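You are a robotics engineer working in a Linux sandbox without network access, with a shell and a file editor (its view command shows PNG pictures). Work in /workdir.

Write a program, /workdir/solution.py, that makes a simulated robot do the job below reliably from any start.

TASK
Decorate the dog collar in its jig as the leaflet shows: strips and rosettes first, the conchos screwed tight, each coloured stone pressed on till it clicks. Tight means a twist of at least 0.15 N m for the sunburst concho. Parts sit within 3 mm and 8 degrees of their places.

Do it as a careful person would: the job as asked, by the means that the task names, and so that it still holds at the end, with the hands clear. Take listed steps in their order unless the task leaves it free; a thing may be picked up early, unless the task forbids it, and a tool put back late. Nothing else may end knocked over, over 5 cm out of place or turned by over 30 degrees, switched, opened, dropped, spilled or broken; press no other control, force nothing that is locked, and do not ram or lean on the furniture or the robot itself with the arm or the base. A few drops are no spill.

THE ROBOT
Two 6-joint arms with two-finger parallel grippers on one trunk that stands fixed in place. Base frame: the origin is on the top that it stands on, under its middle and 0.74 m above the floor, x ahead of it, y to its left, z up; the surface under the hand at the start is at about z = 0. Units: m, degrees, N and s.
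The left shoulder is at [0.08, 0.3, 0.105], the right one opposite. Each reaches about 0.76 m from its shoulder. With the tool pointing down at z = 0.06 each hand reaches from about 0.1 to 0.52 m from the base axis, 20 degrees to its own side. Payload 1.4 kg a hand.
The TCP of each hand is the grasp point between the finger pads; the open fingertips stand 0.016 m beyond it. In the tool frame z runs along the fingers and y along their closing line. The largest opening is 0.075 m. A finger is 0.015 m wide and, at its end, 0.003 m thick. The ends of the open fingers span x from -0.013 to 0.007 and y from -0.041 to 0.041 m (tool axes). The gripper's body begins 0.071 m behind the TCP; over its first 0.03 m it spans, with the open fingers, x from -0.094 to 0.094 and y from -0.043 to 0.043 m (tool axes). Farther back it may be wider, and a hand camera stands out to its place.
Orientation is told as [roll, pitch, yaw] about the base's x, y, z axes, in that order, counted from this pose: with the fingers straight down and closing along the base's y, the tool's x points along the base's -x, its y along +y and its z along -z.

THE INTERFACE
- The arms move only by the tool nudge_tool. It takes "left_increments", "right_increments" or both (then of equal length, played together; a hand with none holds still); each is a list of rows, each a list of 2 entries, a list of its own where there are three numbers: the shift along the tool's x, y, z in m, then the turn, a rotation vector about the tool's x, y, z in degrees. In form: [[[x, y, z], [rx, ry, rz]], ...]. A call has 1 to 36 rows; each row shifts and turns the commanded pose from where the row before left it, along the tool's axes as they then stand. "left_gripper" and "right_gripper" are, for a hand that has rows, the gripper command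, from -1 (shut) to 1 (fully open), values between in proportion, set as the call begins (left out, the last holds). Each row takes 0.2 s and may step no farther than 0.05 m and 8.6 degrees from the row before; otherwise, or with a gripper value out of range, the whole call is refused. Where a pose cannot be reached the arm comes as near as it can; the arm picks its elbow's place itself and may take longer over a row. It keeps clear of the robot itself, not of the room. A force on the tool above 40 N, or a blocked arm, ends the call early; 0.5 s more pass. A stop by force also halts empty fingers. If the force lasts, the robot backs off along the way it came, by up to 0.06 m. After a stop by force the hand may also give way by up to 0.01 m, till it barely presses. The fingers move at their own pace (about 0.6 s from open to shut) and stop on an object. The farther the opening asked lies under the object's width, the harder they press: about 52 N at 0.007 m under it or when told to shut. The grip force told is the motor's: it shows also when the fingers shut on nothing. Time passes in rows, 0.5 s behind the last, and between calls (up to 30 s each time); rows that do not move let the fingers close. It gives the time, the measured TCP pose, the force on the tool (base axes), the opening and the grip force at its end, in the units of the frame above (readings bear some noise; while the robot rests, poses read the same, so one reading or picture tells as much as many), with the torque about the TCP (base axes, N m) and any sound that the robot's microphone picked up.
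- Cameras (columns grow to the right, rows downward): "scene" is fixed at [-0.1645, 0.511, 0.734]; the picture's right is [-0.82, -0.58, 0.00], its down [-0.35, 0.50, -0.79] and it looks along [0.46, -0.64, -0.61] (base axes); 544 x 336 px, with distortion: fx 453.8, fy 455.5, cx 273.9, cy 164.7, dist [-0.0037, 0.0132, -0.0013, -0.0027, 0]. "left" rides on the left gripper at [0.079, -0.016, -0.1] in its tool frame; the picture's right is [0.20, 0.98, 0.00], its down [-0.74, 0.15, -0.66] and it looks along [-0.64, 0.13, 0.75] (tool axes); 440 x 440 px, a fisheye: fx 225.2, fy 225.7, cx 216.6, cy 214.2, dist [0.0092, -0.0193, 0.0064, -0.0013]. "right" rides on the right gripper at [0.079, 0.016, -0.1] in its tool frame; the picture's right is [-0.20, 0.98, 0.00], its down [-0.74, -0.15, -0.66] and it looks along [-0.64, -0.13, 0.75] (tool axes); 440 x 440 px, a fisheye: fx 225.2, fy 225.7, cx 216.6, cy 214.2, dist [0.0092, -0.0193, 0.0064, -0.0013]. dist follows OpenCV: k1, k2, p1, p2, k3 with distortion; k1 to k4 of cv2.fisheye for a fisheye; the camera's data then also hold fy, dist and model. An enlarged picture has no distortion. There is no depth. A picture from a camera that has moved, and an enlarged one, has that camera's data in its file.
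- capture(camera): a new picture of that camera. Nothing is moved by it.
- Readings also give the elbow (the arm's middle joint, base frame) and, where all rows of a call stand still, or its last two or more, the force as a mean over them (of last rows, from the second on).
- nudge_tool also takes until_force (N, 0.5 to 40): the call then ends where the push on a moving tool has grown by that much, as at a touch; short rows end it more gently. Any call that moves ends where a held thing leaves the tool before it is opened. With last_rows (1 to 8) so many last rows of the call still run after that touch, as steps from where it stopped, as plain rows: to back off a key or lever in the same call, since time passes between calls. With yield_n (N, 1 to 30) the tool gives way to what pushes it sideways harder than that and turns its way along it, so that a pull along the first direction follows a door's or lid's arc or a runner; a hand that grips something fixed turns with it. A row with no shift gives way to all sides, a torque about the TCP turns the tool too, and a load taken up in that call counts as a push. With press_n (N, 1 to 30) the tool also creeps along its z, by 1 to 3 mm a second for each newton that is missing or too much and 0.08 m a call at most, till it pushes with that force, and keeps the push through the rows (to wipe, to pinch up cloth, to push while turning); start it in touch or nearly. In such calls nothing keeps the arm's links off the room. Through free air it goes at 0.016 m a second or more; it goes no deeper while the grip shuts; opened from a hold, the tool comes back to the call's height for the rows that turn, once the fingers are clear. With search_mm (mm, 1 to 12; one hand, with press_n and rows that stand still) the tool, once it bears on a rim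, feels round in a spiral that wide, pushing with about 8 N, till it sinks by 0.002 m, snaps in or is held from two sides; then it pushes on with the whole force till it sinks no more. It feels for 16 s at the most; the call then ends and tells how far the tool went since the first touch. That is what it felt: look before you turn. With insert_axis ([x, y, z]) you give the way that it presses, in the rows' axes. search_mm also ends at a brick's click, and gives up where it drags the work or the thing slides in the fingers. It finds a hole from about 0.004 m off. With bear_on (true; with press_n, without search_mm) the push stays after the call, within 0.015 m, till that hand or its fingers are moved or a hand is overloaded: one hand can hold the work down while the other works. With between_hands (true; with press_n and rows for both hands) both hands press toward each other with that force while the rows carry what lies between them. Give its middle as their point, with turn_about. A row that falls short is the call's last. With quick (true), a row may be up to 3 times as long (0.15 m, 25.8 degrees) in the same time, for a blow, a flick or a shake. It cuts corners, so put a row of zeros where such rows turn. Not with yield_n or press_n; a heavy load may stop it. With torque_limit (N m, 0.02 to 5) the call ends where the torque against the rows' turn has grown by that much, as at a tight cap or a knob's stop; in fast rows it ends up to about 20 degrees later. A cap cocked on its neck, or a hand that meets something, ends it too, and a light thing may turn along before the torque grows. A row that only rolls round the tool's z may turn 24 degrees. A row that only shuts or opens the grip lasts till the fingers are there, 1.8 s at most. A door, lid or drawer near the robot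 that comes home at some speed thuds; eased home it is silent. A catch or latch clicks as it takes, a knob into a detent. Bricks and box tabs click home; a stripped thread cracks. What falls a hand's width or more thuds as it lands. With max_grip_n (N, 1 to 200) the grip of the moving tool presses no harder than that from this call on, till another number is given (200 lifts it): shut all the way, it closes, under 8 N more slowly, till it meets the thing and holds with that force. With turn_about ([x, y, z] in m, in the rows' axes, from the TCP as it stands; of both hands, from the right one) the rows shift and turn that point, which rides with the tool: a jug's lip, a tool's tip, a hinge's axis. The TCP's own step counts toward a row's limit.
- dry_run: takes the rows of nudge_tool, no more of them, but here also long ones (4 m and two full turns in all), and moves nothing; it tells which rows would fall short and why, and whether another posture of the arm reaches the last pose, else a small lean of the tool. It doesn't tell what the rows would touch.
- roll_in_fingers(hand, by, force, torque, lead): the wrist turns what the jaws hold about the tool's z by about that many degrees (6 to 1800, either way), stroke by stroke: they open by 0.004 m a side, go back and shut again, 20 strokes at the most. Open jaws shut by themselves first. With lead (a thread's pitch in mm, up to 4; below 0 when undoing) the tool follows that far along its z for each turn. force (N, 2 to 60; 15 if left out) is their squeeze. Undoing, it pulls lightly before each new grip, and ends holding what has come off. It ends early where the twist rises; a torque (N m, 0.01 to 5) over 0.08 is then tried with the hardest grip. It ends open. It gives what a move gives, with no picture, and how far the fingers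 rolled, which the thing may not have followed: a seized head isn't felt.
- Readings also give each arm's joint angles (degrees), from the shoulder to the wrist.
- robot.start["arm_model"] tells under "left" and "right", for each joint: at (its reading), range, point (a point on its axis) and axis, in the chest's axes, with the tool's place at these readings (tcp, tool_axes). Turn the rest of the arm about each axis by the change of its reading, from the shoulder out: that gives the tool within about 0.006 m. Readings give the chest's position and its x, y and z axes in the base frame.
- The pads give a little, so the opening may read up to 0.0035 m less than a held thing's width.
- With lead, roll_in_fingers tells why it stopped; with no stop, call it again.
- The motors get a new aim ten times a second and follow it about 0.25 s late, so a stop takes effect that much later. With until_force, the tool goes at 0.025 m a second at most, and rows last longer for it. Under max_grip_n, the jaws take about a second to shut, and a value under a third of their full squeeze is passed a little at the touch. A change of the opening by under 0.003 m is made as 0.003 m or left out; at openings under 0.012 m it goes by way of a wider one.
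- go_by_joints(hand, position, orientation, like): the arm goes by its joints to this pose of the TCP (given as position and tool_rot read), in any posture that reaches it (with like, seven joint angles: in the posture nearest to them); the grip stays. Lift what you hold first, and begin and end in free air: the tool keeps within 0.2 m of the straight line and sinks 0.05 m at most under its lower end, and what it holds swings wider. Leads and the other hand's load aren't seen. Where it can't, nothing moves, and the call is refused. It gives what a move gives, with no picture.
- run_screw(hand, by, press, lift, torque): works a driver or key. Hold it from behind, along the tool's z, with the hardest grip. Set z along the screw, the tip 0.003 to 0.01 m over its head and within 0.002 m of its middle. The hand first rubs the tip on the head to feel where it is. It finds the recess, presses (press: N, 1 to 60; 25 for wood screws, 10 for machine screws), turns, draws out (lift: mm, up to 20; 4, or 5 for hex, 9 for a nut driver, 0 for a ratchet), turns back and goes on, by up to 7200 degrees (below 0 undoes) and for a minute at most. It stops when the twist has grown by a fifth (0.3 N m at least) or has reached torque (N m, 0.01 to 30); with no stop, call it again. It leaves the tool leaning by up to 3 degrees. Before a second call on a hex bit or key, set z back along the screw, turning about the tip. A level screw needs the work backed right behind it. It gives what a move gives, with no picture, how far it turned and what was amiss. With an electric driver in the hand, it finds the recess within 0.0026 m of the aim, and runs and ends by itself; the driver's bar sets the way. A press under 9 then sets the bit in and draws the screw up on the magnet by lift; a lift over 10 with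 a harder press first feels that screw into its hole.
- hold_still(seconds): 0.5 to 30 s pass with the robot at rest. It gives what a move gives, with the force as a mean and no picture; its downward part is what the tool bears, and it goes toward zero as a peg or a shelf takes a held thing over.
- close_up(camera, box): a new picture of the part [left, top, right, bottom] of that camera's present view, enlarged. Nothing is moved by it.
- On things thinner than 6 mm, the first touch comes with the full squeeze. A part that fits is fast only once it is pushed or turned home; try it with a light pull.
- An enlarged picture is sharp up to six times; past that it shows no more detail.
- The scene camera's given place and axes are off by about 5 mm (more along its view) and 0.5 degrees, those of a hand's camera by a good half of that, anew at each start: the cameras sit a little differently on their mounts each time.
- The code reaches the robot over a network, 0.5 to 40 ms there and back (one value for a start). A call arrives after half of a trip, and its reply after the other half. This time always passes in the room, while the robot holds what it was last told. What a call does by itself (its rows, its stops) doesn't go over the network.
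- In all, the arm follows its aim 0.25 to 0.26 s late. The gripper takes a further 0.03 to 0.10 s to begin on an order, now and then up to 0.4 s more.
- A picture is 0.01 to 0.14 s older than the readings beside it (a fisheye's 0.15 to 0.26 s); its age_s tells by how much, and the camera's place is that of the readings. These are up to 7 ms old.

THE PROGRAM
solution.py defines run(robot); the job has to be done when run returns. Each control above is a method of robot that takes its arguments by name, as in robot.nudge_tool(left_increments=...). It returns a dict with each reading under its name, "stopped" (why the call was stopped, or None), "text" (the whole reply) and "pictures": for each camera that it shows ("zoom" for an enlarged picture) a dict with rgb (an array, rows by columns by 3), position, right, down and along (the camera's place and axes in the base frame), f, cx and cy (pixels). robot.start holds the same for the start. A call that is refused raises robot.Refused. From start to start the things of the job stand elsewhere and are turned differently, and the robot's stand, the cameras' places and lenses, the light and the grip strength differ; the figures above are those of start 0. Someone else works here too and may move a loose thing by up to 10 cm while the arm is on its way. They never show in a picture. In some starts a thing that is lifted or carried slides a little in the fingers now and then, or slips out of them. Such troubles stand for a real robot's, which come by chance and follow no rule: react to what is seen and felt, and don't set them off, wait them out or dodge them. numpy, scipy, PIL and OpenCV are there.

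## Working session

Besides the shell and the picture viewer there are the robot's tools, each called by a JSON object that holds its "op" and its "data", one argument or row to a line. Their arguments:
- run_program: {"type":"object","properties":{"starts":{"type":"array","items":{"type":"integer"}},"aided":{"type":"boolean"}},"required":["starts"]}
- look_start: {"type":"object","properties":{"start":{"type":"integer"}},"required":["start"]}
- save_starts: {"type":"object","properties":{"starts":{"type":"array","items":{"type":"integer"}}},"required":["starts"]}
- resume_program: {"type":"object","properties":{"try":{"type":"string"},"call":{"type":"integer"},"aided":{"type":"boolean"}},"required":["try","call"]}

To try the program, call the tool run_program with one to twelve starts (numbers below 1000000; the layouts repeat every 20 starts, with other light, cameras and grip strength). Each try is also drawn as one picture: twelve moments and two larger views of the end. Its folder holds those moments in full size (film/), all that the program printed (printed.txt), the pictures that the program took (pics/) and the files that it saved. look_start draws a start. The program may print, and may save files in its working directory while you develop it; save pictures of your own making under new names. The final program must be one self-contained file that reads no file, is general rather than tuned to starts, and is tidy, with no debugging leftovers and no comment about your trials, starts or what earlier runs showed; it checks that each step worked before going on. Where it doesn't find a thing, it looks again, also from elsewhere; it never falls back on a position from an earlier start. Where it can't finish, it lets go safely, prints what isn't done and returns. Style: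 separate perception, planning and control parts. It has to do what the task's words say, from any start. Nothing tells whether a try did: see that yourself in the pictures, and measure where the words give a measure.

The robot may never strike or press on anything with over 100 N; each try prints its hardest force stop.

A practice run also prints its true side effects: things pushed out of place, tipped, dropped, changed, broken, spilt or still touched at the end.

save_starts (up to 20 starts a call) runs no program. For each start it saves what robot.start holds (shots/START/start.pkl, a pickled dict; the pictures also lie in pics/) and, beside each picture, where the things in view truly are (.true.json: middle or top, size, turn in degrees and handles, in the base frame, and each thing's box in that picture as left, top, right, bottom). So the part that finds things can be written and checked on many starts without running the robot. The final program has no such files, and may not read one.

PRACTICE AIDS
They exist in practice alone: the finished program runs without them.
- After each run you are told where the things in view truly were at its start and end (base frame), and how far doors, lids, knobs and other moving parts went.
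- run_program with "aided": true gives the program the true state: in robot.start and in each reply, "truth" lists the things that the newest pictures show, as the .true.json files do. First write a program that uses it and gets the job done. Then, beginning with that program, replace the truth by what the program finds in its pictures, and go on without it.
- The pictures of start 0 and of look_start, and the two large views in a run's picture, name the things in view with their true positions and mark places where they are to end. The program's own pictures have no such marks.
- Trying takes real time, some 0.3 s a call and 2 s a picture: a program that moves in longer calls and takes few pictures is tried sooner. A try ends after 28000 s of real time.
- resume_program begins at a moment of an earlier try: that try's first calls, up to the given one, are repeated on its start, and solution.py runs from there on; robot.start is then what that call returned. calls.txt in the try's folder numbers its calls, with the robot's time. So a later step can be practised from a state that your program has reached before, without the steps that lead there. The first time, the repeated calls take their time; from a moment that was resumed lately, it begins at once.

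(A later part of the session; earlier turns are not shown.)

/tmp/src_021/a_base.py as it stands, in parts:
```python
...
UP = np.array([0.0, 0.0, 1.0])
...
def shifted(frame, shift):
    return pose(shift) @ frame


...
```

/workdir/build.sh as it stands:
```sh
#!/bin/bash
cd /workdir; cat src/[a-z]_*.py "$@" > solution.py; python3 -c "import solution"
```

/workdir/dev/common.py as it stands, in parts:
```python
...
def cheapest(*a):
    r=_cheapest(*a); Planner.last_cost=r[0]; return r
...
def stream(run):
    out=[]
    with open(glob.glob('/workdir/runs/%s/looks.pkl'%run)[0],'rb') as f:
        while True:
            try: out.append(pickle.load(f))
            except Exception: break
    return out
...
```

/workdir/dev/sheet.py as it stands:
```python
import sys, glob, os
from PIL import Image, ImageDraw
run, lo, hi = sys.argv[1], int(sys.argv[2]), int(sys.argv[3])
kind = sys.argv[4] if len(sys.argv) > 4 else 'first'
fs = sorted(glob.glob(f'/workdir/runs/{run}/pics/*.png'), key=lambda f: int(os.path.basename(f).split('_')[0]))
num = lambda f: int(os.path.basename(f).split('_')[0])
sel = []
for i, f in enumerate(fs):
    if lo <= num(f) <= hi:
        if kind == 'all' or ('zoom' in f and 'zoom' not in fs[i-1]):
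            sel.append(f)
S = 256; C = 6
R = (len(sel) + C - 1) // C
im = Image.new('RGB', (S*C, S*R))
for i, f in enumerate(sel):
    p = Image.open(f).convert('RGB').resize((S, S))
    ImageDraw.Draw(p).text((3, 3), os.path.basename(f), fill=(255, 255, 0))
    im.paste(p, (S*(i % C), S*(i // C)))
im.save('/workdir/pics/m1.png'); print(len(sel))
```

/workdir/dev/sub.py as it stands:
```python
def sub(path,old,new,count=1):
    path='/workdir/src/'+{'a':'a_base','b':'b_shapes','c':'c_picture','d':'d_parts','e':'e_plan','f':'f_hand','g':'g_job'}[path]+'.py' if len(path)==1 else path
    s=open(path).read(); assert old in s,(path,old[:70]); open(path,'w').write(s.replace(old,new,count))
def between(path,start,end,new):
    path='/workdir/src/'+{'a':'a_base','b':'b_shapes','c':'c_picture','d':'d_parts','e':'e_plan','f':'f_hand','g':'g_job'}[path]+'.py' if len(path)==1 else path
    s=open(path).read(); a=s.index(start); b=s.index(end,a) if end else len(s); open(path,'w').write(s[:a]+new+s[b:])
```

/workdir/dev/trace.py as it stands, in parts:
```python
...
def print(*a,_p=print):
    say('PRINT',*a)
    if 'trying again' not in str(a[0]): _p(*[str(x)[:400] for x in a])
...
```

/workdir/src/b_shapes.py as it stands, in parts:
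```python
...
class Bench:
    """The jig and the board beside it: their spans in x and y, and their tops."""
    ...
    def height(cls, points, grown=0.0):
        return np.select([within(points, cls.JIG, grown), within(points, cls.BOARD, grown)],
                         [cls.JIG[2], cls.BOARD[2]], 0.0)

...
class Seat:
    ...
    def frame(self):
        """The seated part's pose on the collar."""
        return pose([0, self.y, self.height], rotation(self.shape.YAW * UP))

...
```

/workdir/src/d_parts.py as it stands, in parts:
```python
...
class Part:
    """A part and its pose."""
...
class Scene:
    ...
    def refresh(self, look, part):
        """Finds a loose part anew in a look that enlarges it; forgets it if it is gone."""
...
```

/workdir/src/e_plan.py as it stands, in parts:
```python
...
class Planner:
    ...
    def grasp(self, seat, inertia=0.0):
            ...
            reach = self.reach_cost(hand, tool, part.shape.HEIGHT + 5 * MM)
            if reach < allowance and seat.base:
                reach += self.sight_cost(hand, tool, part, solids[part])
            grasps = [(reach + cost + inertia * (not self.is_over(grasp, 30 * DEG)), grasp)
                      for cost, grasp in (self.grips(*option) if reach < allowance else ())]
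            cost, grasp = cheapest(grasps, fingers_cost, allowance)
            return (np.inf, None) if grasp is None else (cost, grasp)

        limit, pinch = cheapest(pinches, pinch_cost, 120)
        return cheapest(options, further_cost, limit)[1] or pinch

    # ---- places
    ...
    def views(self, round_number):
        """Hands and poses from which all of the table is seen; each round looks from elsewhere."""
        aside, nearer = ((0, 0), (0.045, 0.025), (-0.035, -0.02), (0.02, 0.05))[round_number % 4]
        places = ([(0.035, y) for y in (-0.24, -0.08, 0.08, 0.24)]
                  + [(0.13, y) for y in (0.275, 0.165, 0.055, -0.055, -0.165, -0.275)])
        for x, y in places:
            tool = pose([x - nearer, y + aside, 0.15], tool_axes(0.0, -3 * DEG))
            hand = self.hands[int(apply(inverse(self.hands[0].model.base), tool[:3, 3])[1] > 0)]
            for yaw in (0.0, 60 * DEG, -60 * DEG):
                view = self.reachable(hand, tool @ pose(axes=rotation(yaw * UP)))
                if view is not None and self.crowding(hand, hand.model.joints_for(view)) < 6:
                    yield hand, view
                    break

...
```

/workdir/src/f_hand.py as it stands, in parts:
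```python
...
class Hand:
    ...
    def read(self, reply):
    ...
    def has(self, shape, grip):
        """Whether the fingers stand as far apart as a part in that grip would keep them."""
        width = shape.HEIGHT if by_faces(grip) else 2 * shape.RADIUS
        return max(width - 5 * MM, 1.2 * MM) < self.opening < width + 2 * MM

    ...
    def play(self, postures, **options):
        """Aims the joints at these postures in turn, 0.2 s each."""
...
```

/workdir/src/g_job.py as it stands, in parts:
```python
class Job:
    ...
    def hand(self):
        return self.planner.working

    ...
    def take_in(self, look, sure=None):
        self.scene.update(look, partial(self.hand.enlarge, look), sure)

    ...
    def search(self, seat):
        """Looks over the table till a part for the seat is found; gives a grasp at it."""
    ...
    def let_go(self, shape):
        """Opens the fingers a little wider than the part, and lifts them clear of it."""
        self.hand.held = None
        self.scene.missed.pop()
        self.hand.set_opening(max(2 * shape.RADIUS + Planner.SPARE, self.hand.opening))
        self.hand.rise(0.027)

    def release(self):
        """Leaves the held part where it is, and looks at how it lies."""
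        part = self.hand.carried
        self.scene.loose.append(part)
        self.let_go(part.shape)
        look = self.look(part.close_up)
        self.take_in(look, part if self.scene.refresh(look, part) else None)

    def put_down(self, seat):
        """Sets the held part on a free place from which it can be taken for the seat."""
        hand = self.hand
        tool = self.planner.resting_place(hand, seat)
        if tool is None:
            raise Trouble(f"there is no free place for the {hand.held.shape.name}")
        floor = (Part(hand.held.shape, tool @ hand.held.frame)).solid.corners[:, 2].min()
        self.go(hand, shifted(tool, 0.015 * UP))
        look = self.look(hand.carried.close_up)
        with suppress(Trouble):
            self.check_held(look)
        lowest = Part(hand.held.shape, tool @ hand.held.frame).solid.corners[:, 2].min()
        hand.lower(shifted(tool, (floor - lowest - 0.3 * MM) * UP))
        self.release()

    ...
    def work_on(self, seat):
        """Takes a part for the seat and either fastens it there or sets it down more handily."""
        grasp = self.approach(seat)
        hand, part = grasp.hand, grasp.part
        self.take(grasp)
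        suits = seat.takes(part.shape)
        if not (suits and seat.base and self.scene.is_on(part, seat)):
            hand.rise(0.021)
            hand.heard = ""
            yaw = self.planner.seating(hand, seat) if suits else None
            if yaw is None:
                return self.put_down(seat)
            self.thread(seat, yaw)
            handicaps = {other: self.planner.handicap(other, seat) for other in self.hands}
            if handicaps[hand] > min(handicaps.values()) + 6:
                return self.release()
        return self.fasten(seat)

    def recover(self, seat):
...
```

```bash
cd /workdir; sed -n 95,205p src/b_shapes.py
```

```text
        return Edges.join([Edges.line(radius * radial + bottom * UP, radius * radial + top * UP,
                                      radial, colour, count, 0.15) for radial in radials])


def rectangle(xs, ys, z):
    return np.array([[xs[0], ys[0], z], [xs[1], ys[0], z], [xs[1], ys[1], z], [xs[0], ys[1], z]])


def within(points, box, grown=0.0):
    xs, ys = box[:2]
    return ((points[..., 0] > xs[0] - grown) & (points[..., 0] < xs[1] + grown)
            & (points[..., 1] > ys[0] - grown) & (points[..., 1] < ys[1] + grown))


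class Gripper:
    """The hand in the tool's frame. A finger's corners are told from its pad outward."""

    TIP = 16 * MM
    FULL_OPENING = 75 * MM
    PAD_NEAR, PAD_FAR, PAD_SLANT, NAIL, OUTER, KINK, SHANK = np.array([
        [5.5, 0, 16], [-5.0, 0, 16.2], [-20.1, 0, -0.4], [5.5, 1.47, 16.24],
        [5.83, 3.2, 15], [6.0, 7.4, -9.7], [6.14, 13.0, -24.2]]) * MM
    END = np.array([[6, 0, 16.2], [6, 3, 16.2], [-5, 0, 16.2], [-5, 3, 16.2], [6, 0, -10],
                    [6, 7.4, -10], [-29, 0, -10], [-29, 6, -10]]) * MM
    ROOT = np.array([[6, 0, -10], [6, 7.4, -10], [-29, 0, -10], [-29, 6, -10], [8, 0, -57],
                     [8, 28, -55], [-90, 0, -57], [-90, 28, -57]]) * MM
    BODY = Hull([[x, y, z] for x in (-0.094, 0.02) for y in (-0.06, 0.06) for z in (-0.062, -0.25)])
    PALM = np.array(list(product((-94, 20), (-43, 43), (-71, -101)))) * MM
    CAMERA = np.array(list(product((60, 94), (-38, 38), (-75, -125)))) * MM
    WRIST = np.array([-44, 0, -165]) * MM

    @classmethod
    @lru_cache(maxsize=64)
    def skin(cls, opening):
        """Points on the hand's surface, closest together at the fingertips."""
        def lines(corners, count):
            return np.vstack([np.linspace(*ends, count) for ends in combinations(corners, 2)])

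        def sides(corners, count):
            return np.linspace(lines(corners[:4], 3), lines(corners[4:], 3), count).reshape(-1, 3)

        finger = np.vstack([lines(cls.END[:4], 6), sides(cls.END, 10), sides(cls.ROOT, 12)])
        finger = np.unique(finger.round(5), axis=0) + [0, opening / 2, 0]
        palm = level_grid((-0.094, 0.025), (-0.043, 0.045), 10.5 * MM, -0.071).reshape(-1, 3)
        return np.vstack([finger, finger * [1, -1, 1], lines(cls.CAMERA, 4), palm])

    @classmethod
    @lru_cache(maxsize=64)
    def fingers(cls, opening):
        return [Hull((corners + [0, opening / 2, 0]) * [1, side, 1])
                for corners in (cls.END, cls.ROOT) for side in (-1, 1)]

    @classmethod
    def edges(cls, opening, eye):
        parts = []
        for side in (-1, 1):
            lines = [(cls.OUTER, cls.KINK, [0, 1, 0], 12), (cls.KINK, cls.SHANK, [0, 1, 0], 8),
                     (cls.NAIL - [0, 0.3 * MM, 0], cls.NAIL + [0, 0.3 * MM, 0], UP, 5)]
            if side * eye[1] < opening / 2 - 3 * MM:
                lines += [(cls.PAD_NEAR, cls.PAD_FAR, [0, -1, 0], 8),
                          (cls.PAD_FAR, cls.PAD_SLANT, [0, -1, 0], 12)]
            mirror, out = np.array([1, side, 1]), np.array([0, opening / 2, 0])
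            parts += [Edges.line((start + out) * mirror, (end + out) * mirror, outward * mirror,
                                 DARK, count, 0.12) for start, end, outward, count in lines]
        return Edges.join(parts)


def prism_outline(top, bottom, eye):
    """The outline of a prism from the edges of its top and bottom faces."""
    wall_shows = top.facing(eye, top.outward)
    if eye[2] < bottom.points[0, 2]:
        wall_shows = ~wall_shows
    return top[~wall_shows] + bottom[wall_shows]


class Bench:
    """The jig and the board beside it: their spans in x and y, and their tops."""

    JIG = ((-0.0341, 0.0341), (-0.2833, 0.2577), 0.0166)
    TROUGH = ((-0.020, 0.020), (-0.2713, 0.2457), 0.0166)
    BOARD = ((0.0601, 0.1699), (-0.255, 0.2344), 0.008)
    BUCKLE = ((-0.020, 0.020), (0.185, 0.2457), 0.021)
    PEGS = {(0.085, -0.215): "red", (0.085, 0.075): "teal", (0.085, 0.195): "teal"}
    RESTS = [((0.131, 0.159), (y - 0.004, y + 0.004), 0.016)
             for y in (-0.215, -0.155, 0.135, 0.195)]

    def __init__(self):
        self.jig = Edges.polygon(rectangle(*self.JIG), BRIGHT, 4 * MM)
        self.foot = Edges.polygon(rectangle(*self.JIG[:2], 0.0), BRIGHT, 4 * MM)
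        self.trough = Edges.polygon(rectangle(*self.TROUGH), BRIGHT, 4 * MM, inward=True)
        self.board = Edges.polygon(rectangle(*self.BOARD), WOOD, 4 * MM)
        (xs, ys, top), (inner_xs, inner_ys, _) = self.JIG, self.TROUGH
        boxes = [self.BOARD, *self.RESTS, (inner_xs, inner_ys, Collar.TOP)]
        boxes += [(span, ys, top) for span in zip(xs, inner_xs)]
        boxes += [(xs, span, top) for span in zip(ys, inner_ys)]
        peg = Hull(np.vstack([circle(7 * MM, z, 12) for z in (-0.02, 16 * MM)]))
        peg_pin = Hull(np.vstack([circle(2 * MM, z, 8) for z in (0, 21.5 * MM)]))
        pegs = [pose([x, y, 0]) for x, y in self.PEGS]
        self.floors = [Hull.box(*box) for box in boxes] + [peg.moved(at) for at in pegs]
        self.spikes = [peg_pin.moved(at) for at in pegs] + [Hull.box(*self.BUCKLE)]

    def edges(self, eye):
        towards = eye - self.jig.points
        wall = (towards * self.jig.outward).sum(1) / towards[:, 2]
        return (self.jig[(wall < 0) | (wall > 0.35)] + self.foot[wall > 0.35] + self.board
                + self.trough[~self.trough.facing(eye, self.trough.outward)])

    @classmethod
    def height(cls, points, grown=0.0):
        return np.select([within(points, cls.JIG, grown), within(points, cls.BOARD, grown)],
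                         [cls.JIG[2], cls.BOARD[2]], 0.0)
```

```bash
cd /workdir; for f in runs/0[23]*/verbose.txt; do case $f in *034*) continue;; esac; awk -v f=$(basename $(dirname $f)) '/GRASP/{g=$3} /travel|glide|settle|shut|JUMP/{last=$2" "$3} /left the tool/&&/STOPPED/{print f,$1,g,"after",last, "| STOP", $5,$6} /TROUBLE.*isn.t in the fingers/{print f,$1,g,"after",last,"| seen"}' $f; done | head -70; ls runs | cut -c1-3 | sort | uniq -c | tail -16 | tr '\n' ' '; sed -n '/^98 /,/^141 /p' runs/034_start304/verbose.txt | cut -c1-180
```

```text
021_start62 491 concho after shut 25 | STOP row 10
023_start79 562 concho after shut 25 | STOP row 2
023_start79 1073 concho after shut 25 | STOP row 6
024_start86 67 strip after shut 15 | STOP row 8
024_start86 131 strip after settle [-0.3 | STOP row 14
024_start86 211 strip after glide [-0.1 | STOP row 11
024_start86 232 strip after shut 15 | STOP row 5
024_start87 460 concho after shut 25 | STOP row 13
024_start87 484 concho after travel r | seen
024_start90 183 rosette after shut 15 | STOP row 9
024_start94 437 concho after shut 25 | STOP row 5
024_start94 505 concho after shut 25 | STOP row 9
024_start94 535 concho after travel r | seen
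026_start109 441 concho after shut 25 | STOP row 4
026_start86 97 strip after shut 15 | STOP row 8
027_start110 72 strip after travel l | STOP row 20
027_start111 181 rosette after shut 15 | STOP row 6
027_start113 182 rosette after shut 15 | STOP row 12
028_start134 133 rosette after travel l | STOP row 5
030_start154 140 rosette after shut 15 | STOP row 8
030_start154 546 concho after shut 25 | STOP row 5
030_start155 136 rosette after shut 15 | STOP row 10
033_start214 104 strip after shut 15 | STOP row 8
033_start214 163 strip after shut 15 | STOP row 5
      2 019      10 020       4 021       1 022      12 023      12 024       1 025      12 026      12 027      12 028       1 029      12 030       2 031      10 032      10 033      10 034 98   shut 15 0.0253 12.5
100   travel l 1 [  0.0 152.9  51.5] [-90   0   0] err [-0.0 -0.2 -2.5]
102   look l [-0.5  1.5  0.3  0.1  0.4  0.1] 0.96
102   held firm 0.31 [-2.0  1.1  0.4  1.2 -1.4 -2.1] slid 0.89 [-1.5  0.0  1.1  9.5 -0.5 -0.1] [-26.3  -0.2  15.5]
102   collar [-0.2 -0.3  0.1  0.1 -0.1 -0.1] 1.00
102   PART at [-0.9  0.2 33.6] tilt 10.8
103   settle [-0.0 -0.5  0.2  0.0 -0.1  0.2] F [ 0.1  1.0 -0.4] q [1, 17, 2, 5, 5, 16] [4, -14, -8, -3, 1, -1]
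105   look l [-0.8  0.0 -0.1  0.1 -0.1 -0.2] 0.93
105   held firm 0.84 [ 0.1 -0.0 -0.1  0.0  0.0 -0.0] [-26.2  -0.2  15.5]
105   collar [-0.2 -0.2  0.1  0.0 -0.2 -0.1] 1.00
105   PART at [-0.8 -0.4 24.8] tilt 0.4
106 STOPPED stopped in row 26 (left hand): the held thing left the tool; the commanded pose is now the measured one time: 173.8
left_position: [0.2412, 0.118, 0.0353]
left_tool_rot: [6.2, 3.1, -90.4]
left_force: [-2.2, -1.0, 3.3]
left_ft_torque: [-0.05, -0.16, 0.02]
left_opening: 0.0138
left_gripper_force: 9.4
left_joint angles: [55.3, 6.7, 0.0, 119.2, 53.0, 96.9, -35.4]
left_elbow: [0.0889, 0.2581, 0.367]
right_
106 TROUBLE the left hand was stopped: stopped in row 26 (left hand): the held thing left the tool; the commanded pose is now the measured one
106 PRINT st128: the left hand was stopped: stopped in row 26 (left hand): the held thing left the tool; the commanded pose is now the measured one; trying again
110   JUMP l [-0.8  1.8 -4.2]
111   look l [ 0.0 -0.4  0.3 -0.2  0.2  0.1] 0.77
111 GRASP strip 0.128 ('right', 'black strip [ 115.2 -100.5    8.0] t0', '[ 115.2 -100.5   24.5] [83  0  0]', 0.0357, 3.0) 0.5s
112   travel l 3 [ 12.0 412.0 140.0] [0 0 0] err [-1.4  1.0 -1.2]
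113   travel r 3 [ 115.2 -100.5   49.5] [83  0  0] err [0.8 0.6 5.0]
116   look r [-0.1 -3.5 -0.7 -1.0  0.4 -0.2] 0.89
116   refresh True black strip [ 113.8 -101.7    8.0] t0
116 GRASP strip 0.128 ('right', 'black strip [ 113.8 -101.7    8.0] t0', '[ 113.8 -101.7   24.5] [83  0  0]', 0.0357, 2.1) 0.4s
118   settle [ 0.3 -0.1 -0.8 -0.1  0.3  0.2] F [-1.3 -1.3 -1.3] q [-13, 56, -35, 19, -13, -14] [10, -37, 20, -6, 10, 0]
120   look r [-0.3  0.8 -0.2 -0.0  0.0  0.2] 0.90
120   refresh True black strip [ 113.8 -101.8    8.0] t0
122   glide [ 0.2 -0.9  1.4 -0.3 -0.0 -0.1] F [-0.4 -0.3  0.2] q [-14, 31, -42, 45, 14, 5] [10, -37, 20, -6, 10, 0]
123   glide [ 0.3 -0.8  2.9 -0.3 -0.2  0.0] F [1.5 0.1 2.2] q [-8, 10, -47, 56, 26, 1] [10, -37, 20, -6, 10, 0]
125   shut 15 0.0258 9.0
127   travel r 3 [ -0.4 127.3  54.2] [90  0  0] err [2.4 0.1 6.3]
129   look r [ 1.9  0.3 -3.4 -0.7  0.0 -0.1] 0.88
129   held firm 0.8 [-0.9 -0.1  0.4  0.1  0.2 -0.2] [-1.4 -0.1 17.3]
129   collar [ 0.5 -0.4  0.1 -0.1 -0.2 -0.0] 0.92
129   PART at [ 3.7  1.4 39.7] tilt 0.1
131   settle [ 0.0 -1.0 -3.3 -0.3  0.1  0.0] F [-0.6 -1.7 -1.4] q [-15, 70, -3, -5, -3, -9] [13, -50, 31, -15, 5, 5]
133   look r [ 0.0  0.8 -0.3  0.0 -0.1  0.0] 0.87
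133   held firm 0.73 [-0.2  0.1  0.1 -0.3 -0.3 -0.1] [-1.6 -0.0 17.4]
133   collar [ 0.5 -0.6  0.5 -0.3 -0.5 -0.2] 0.80
133   PART at [-0.0  0.1 20.6] tilt 0.2
135   glide [ 1.0  1.5  1.4  0.2 -0.0  0.0] F [1.2 1.3 0.2] q [-19, 70, -104, 45, -11, -13] [13, -50, 31, -15, 5, 5]
137   look r [-0.6  0.0  0.3 -0.0  0.1  0.1] 0.83
137   held firm 0.8 [ 0.1  0.0 -0.1 -0.2 -0.1  0.1] [-1.5 -0.0 17.2]
137   collar [ 0.6  0.1  0.2 -0.2 -0.5 -0.2] 0.84
137   PART at [ 0.3  0.8 16.7] tilt 0.2
141   look r [ 0.2  2.2 -0.7  0.2 -0.2  0.0] 0.71
```

```bash
cd /workdir; python3 dev/sheet.py 034_start304 100 142 all
```

```text
13
```

```bash
cd /workdir/dev && cat > /tmp/e.py <<'E'
from sub import *
between('g','    def release(self):','    def put_down','''    def review(self, part):
        """Looks at how a part lies that has left the fingers about there."""
        self.scene.loose.append(part)
        look = self.look(part.close_up)
        self.take_in(look, part if self.scene.refresh(look, part) else None)

    def release(self):
        """Leaves the held part where it is."""
        part = self.hand.carried
        self.let_go(part.shape)
        self.review(part)

''')
sub('g','''        hand = self.hand
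        hand.play([hand.aim] * 5)
        if hand.held and not hand.has(hand.held.shape, hand.held.frame):
            hand.held = None
''','''        hand, fallen = self.hand, None
        hand.play([hand.aim] * 5)
        if hand.held and not hand.has(hand.held.shape, hand.held.frame):
            fallen, hand.held = hand.carried, None
''')
sub('g','''            self.put_down(seat)
        else:
            self.take_in(self.look())
''','''            self.put_down(seat)
        elif fallen:
            fall = fallen.frame[2, 3] - Bench.height(fallen.middle)
            self.review(Part(fallen.shape, shifted(fallen.frame, -fall * UP)))
        else:
            self.take_in(self.look())
''')
sub('e','''        limit, pinch = cheapest(pinches, pinch_cost, 120)
        return cheapest(options, further_cost, limit)[1] or pinch
''','''        limit, pinch = cheapest(pinches, pinch_cost, 40)
        return cheapest(options, further_cost, limit if pinch else 120)[1] or pinch
''')
E
PYTHONPATH=. python3 /tmp/e.py
cat > id3.py <<'E'
from common import *
import re
# replay the review on real slips: the first look after each loss
for run,n in [('034_start304',111),('033_start214',104),('033_start214',163),('030_start154',140),('030_start154',546),('030_start155',136),('028_start134',133),('027_start111',181),('027_start110',72)]:
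    ks=stream(run); before=[k for k in ks if k['n']<=n and k['held']]; after=[k for k in ks if k['n']>=n and not k['held']]
    print(run,n,[(k['n'],k['tag'],len(k['pics'])) for k in after[:3]])
E
python3 id3.py; grep -n "" ../runs/034_start304/verbose.txt | sed -n '/^[0-9]*:106 STOP/,+14p' | cut -c1-100 | tail -4; grep -A12 -E "^(104|163) TROUBLE" ../runs/033_start214/verbose.txt | cut -c1-150; grep -B14 -E "^104 STOP" ../runs/033_start214/verbose.txt | cut -c1-150
```

```text
034_start304 111 [(111, 'look', 1), (116, 'look', 2), (120, 'look', 2)]
033_start214 104 [(109, 'look', 1), (110, 'enlarge', 2), (114, 'look', 2)]
033_start214 163 [(168, 'look', 1), (169, 'enlarge', 2), (173, 'look', 2)]
030_start154 140 [(145, 'look', 1), (146, 'enlarge', 2), (147, 'enlarge', 2)]
030_start154 546 [(551, 'look', 1), (552, 'enlarge', 2), (556, 'look', 2)]
030_start155 136 [(141, 'look', 1), (145, 'look', 2), (146, 'enlarge', 2)]
028_start134 133 [(138, 'look', 1), (139, 'enlarge', 2), (143, 'look', 2)]
027_start111 181 [(185, 'look', 1), (186, 'enlarge', 2), (190, 'look', 2)]
027_start110 72 [(77, 'look', 1), (78, 'enlarge', 2), (82, 'look', 2)]
94:106 PRINT st128: the left hand was stopped: stopped in row 26 (left hand): the held thing left th
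95:110   JUMP l [-0.8  1.8 -4.2]
96:111   look l [ 0.0 -0.4  0.3 -0.2  0.2  0.1] 0.77
97:111 GRASP strip 0.128 ('right', 'black strip [ 115.2 -100.5    8.0] t0', '[ 115.2 -100.5   24.5] 
104 TROUBLE the right hand was stopped: stopped in row 8 (right hand): the held thing left the tool; the commanded pose is now the measured one
104 PRINT the black strip -128 mm from the middle: the right hand was stopped: stopped in row 8 (right hand): the held thing left the tool; the comman
108   JUMP r [-0.9 -1.1 -3.6]
109   look r [-1.1  2.0 -1.0  0.0 -0.1  0.1] 0.74
110   discover strip [   5.3 -128.5] black strip [   2.4 -138.7   20.7] t30 0.60
110 GRASP strip -0.128 ('right', 'black strip [   2.4 -138.7   20.7] t30', '[   8.5 -162.7   34.9] [90  0 23]', 0.0317, 24.7) 12.4s
111   travel r 3 [   8.5 -162.7   59.9] [90  0 23] err [ 1.4 -0.1  4.4]
114   look r [ 2.6  0.7  0.2 -0.0 -0.2 -0.2] 0.62
114   discover strip [   3.1 -138.6] black strip [   4.1 -123.3   20.5] t13 0.52
114   refresh True black strip [   4.1 -123.3   20.5] t13
114 GRASP strip -0.128 ('right', 'black strip [   4.1 -123.3   20.5] t13', '[   5.9 -129.8   35.7] [90  6  6]', 0.0357, 2.5) 0.5s
115   travel r 3 [   5.9 -129.8   60.7] [90  6  6] err [0.3 1.2 1.0]
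118   look r [-1.2 -1.0 -0.4  0.0  0.1 -0.1] 0.70
--
163 TROUBLE the right hand was stopped: stopped in row 5 (right hand): the held thing left the tool; the commanded pose is now the measured one
163 PRINT the black strip -128 mm from the middle: the right hand was stopped: stopped in row 5 (right hand): the held thing left the tool; the comman
167   JUMP r [-0.9 -1.0 -3.6]
168   look r [ 0.0  1.1 -0.8 -0.0 -0.2 -0.0] 0.77
169   discover strip [   5.1 -140.5] black strip [   6.7 -128.9   19.4] t24 0.79
169 GRASP strip -0.128 ('right', 'black strip [   6.7 -128.9   19.4] t24', '[   8.6 -152.9   32.3] [-90   0  -6]', 0.0317, 59.3) 18.4s
170   travel r 3 [   8.6 -152.9   57.3] [-90   0  -6] err [-0.1  2.4  3.2]
173   look r [-0.5  1.1  4.5  0.3  0.0  0.2] 0.59
173   refresh True black strip [   6.6 -128.5   19.6] t24
174   discover stone [ 248.7 -237.6] None 0.42
174 GRASP strip -0.128 ('right', 'black strip [   6.6 -128.5   19.6] t24', '[   8.4 -104.5   32.7] [-90   0  -6]', 0.0317, 54.9) 16.4s
175   travel r 3 [   8.4 -104.5   57.7] [-90   0  -6] err [-0.0 -0.6  4.4]
178   look r [ 0.3 -1.5 -1.2 -0.4 -0.1 -0.3] 0.60
87 DONE the black strip +128 mm from the middle t=120 real=224
87 GRASP strip -0.128 ('right', 'black strip [110.5 -98.2   8.0] t0', '[110.5 -98.2  24.5] [97  0  0]', 0.0357, 2.7) 0.3s
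88   travel l 3 [  8.0 400.0 140.0] [0 0 0] err [ 2.3  0.6 -1.2]
89   travel r 3 [110.5 -98.2  49.5] [97  0  0] err [ 0.8 -0.3  7.7]
92   look r [ 1.2 -2.8 -1.5 -1.3  0.1 -0.2] 0.89
92   refresh True black strip [109.1 -99.3   8.0] t0
92 GRASP strip -0.128 ('right', 'black strip [109.1 -99.3   8.0] t0', '[109.1 -99.3  24.5] [96  0  0]', 0.0357, 1.4) 0.3s
94   settle [ 0.9  0.3 -0.5  0.0 -0.0 -0.1] F [ 1.0 -0.3  0.2] q [-6, 28, -13, -3, -2, -1] [2, -15, 2, 0, 0, 4]
96   look r [-0.4  0.5 -0.3 -0.2  0.0  0.2] 0.80
96   refresh True black strip [109.2 -99.4   8.0] t0
98   glide [-0.8 -1.7  1.5 -0.3 -0.0  0.0] F [-1.1 -0.4  0.8] q [-3, -12, 4, 39, 28, -8] [2, -15, 2, 0, 0, 4]
99   glide [-0.6 -0.4  3.1 -0.0 -0.2  0.1] F [-0.6 -0.6  1.2] q [4, -36, -10, 46, 11, -9] [2, -15, 2, 0, 0, 4]
100   glide [-1.0 -0.7  1.5 -0.2 -0.0  0.2] F [-1.4 -1.3 -0.1] q [10, -12, 3, 36, 19, -14] [2, -15, 2, 0, 0, 4]
102   shut 15 0.0256 15.3
104 STOPPED stopped in row 8 (right hand): the held thing left the tool; the commanded pose is now the measured one time: 178.7
```

```bash
cd /workdir/dev && cat > /tmp/s.py <<'E'
import re,glob
ORG={0:(.19,-.10),1:(.24,.05),2:(.24,-.05),3:(.19,-.15),4:(.24,-.05),5:(.19,-.20),6:(.24,.05),7:(.19,0),8:(.19,-.10),9:(.24,-.15),10:(.19,-.10),11:(.19,0),12:(.24,0),13:(.19,0),14:(.24,-.05),15:(.24,.05),16:(.24,-.15),17:(.24,.05),18:(.24,0),19:(.24,-.15)}
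tot=0
for f in sorted(glob.glob('/workdir/runs/0[23]*/verbose.txt')):
    if '034' in f: continue
    tot+=1
    s=open(f).read(); run=f.split('/')[-2]; o=ORG[int(run.split('start')[-1])%20]
    calls=open(f.replace('verbose','calls')).read().splitlines()
    for m in re.finditer(r'(\d+) STOPPED stopped in row (\d+) \((\w+) hand\): the held thing left',s):
        n=int(m[1]); g=re.findall(r'GRASP (\w+) \S+ \(\'\w+\', \'([^\']*)\'',s[:m.start()])[-1]
        sh=int(re.findall(r'(\d+)   shut',s[:m.start()])[-1])
        p=re.search(m[3]+r'_position: \[([^\]]*)\]',s[m.start():m.start()+900])
        nxt=re.findall(r'discover %s [^\]]*\] (\w+ \w+ \[[^\]]*\] t\d+)'%g[0],s[m.start():])[:1]
        P=p and [float(x) for x in p[1].split(',')]
        print(run,n,'+%d row %s'%(n-sh,m[2]),g[1],'at',P and [round((P[0]-o[0])*1e3),round((P[1]-o[1])*1e3),round(P[2]*1e3)],'->',nxt)
print(tot)
E
python3 /tmp/s.py
```

```text
021_start62 491 +2 row 10 silver concho [ 93.0 307.8   0.0] t0 at [53, 135, 72] -> []
023_start79 562 +2 row 2 silver concho [ 55.7 308.5   0.0] t0 at [-4, 0, 52] -> ['silver concho [ 0.1 -0.5 14.3] t0']
023_start79 1073 +2 row 6 silver concho [-0.6  0.2 17.6] t0 at [-2, 0, 50] -> ['silver concho [ 0.1 -0.5 14.3] t0']
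024_start86 67 +2 row 8 black strip [135.8 154.0  16.0] t0 at [2, 129, 54] -> ['black strip [  5.0 130.0  19.8] t22']
024_start86 131 +9 row 14 black strip [  0.4 127.7  16.9] t11 at [4, 129, 36] -> ['black strip [ -0.6 128.3  16.9] t10']
024_start86 211 +24 row 11 black strip [ -0.6 129.5  17.0] t11 at [-1, 128, 41] -> ['black strip [  0.2 129.1  17.1] t11']
024_start86 232 +1 row 5 black strip [ -0.1 128.9  17.1] t11 at [-2, 130, 40] -> ['black strip [ -0.8 129.1  17.1] t10']
024_start87 460 +2 row 13 silver concho [  46.8 -344.1    0.0] t0 at None -> ['silver concho [  82.8 -299.6   11.1] t179']
024_start90 183 +2 row 9 red rosette [  85.7 -215.2   16.0] t0 at None -> ['red rosette [ 44.4 -93.5   9.8] t33']
024_start94 437 +2 row 5 silver concho [  94.0 -265.0    4.4] t19 at None -> ['silver concho [  97.6 -296.9   11.3] t173']
024_start94 505 +1 row 9 silver concho [  99.1 -296.7   11.0] t179 at None -> ['silver concho [  94.7 -297.1   11.1] t178']
026_start109 441 +2 row 4 silver concho [212.7 -54.7   0.0] t0 at None -> ['silver concho [208.2 -57.3   0.8] t0']
026_start86 97 +2 row 8 black strip [ 117.3 -120.1    8.0] t0 at None -> []
027_start110 72 +5 row 20 black strip [146.1 156.2  16.0] t0 at [-7, 122, 43] -> ['black strip [ -0.1 128.0  14.3] t0']
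027_start111 181 +2 row 6 teal rosette [ 85.5 195.2  16.0] t0 at [59, 124, 74] -> ['teal rosette [104.8 225.4   8.0] t0']
027_start113 182 +2 row 12 teal rosette [ 85.4 194.8  16.0] t0 at [3, -52, 52] -> ['teal rosette [ -1.1 -52.7  14.3] t0']
028_start134 133 +5 row 5 teal rosette [ 85.3 195.2  16.0] t0 at [-6, 44, 44] -> ['teal rosette [-0.6 54.1 14.3] t0']
030_start154 140 +2 row 8 teal rosette [ 85.6 195.0  16.0] t0 at [37, 106, 72] -> ['teal rosette [ 43.4 148.0  10.2] t34']
030_start154 546 +2 row 5 silver concho [-47.8 306.1  -0.0] t0 at [5, 303, 73] -> ['silver concho [-62.0 314.5   0.0] t0']
030_start155 136 +2 row 10 teal rosette [85.3 76.6 16.0] t0 at [12, 65, 74] -> ['teal rosette [ 85.1 195.7  16.0] t0']
033_start214 104 +2 row 8 black strip [109.1 -99.3   8.0] t0 at None -> ['black strip [   2.4 -138.7   20.7] t30']
033_start214 163 +1 row 5 black strip [   2.8 -128.0   21.1] t30 at None -> ['black strip [   6.7 -128.9   19.4] t24']
99
```

```bash
cd /workdir && ./build.sh && awk 'length>100' solution.py; python3 -m pyflakes solution.py 2>&1 | head; N=40 timeout 300 python3 dev/smoke.py 0 2>&1 | tail -5; cp -r src dev/old/src_035; cp solution.py dev/old/solution_035.py; tail -5 solution.py
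```

```text
python3.13: No module named pyflakes
smoke ok
        print(f"Giving up: {reason}.")
    if job:
        job.wind_up()
    undone = job.abandoned + job.scene.open_seats if job else leaflet_steps()
    print("Not done: " + "; ".join(map(str, undone)) if undone else "The collar is decorated.")
```

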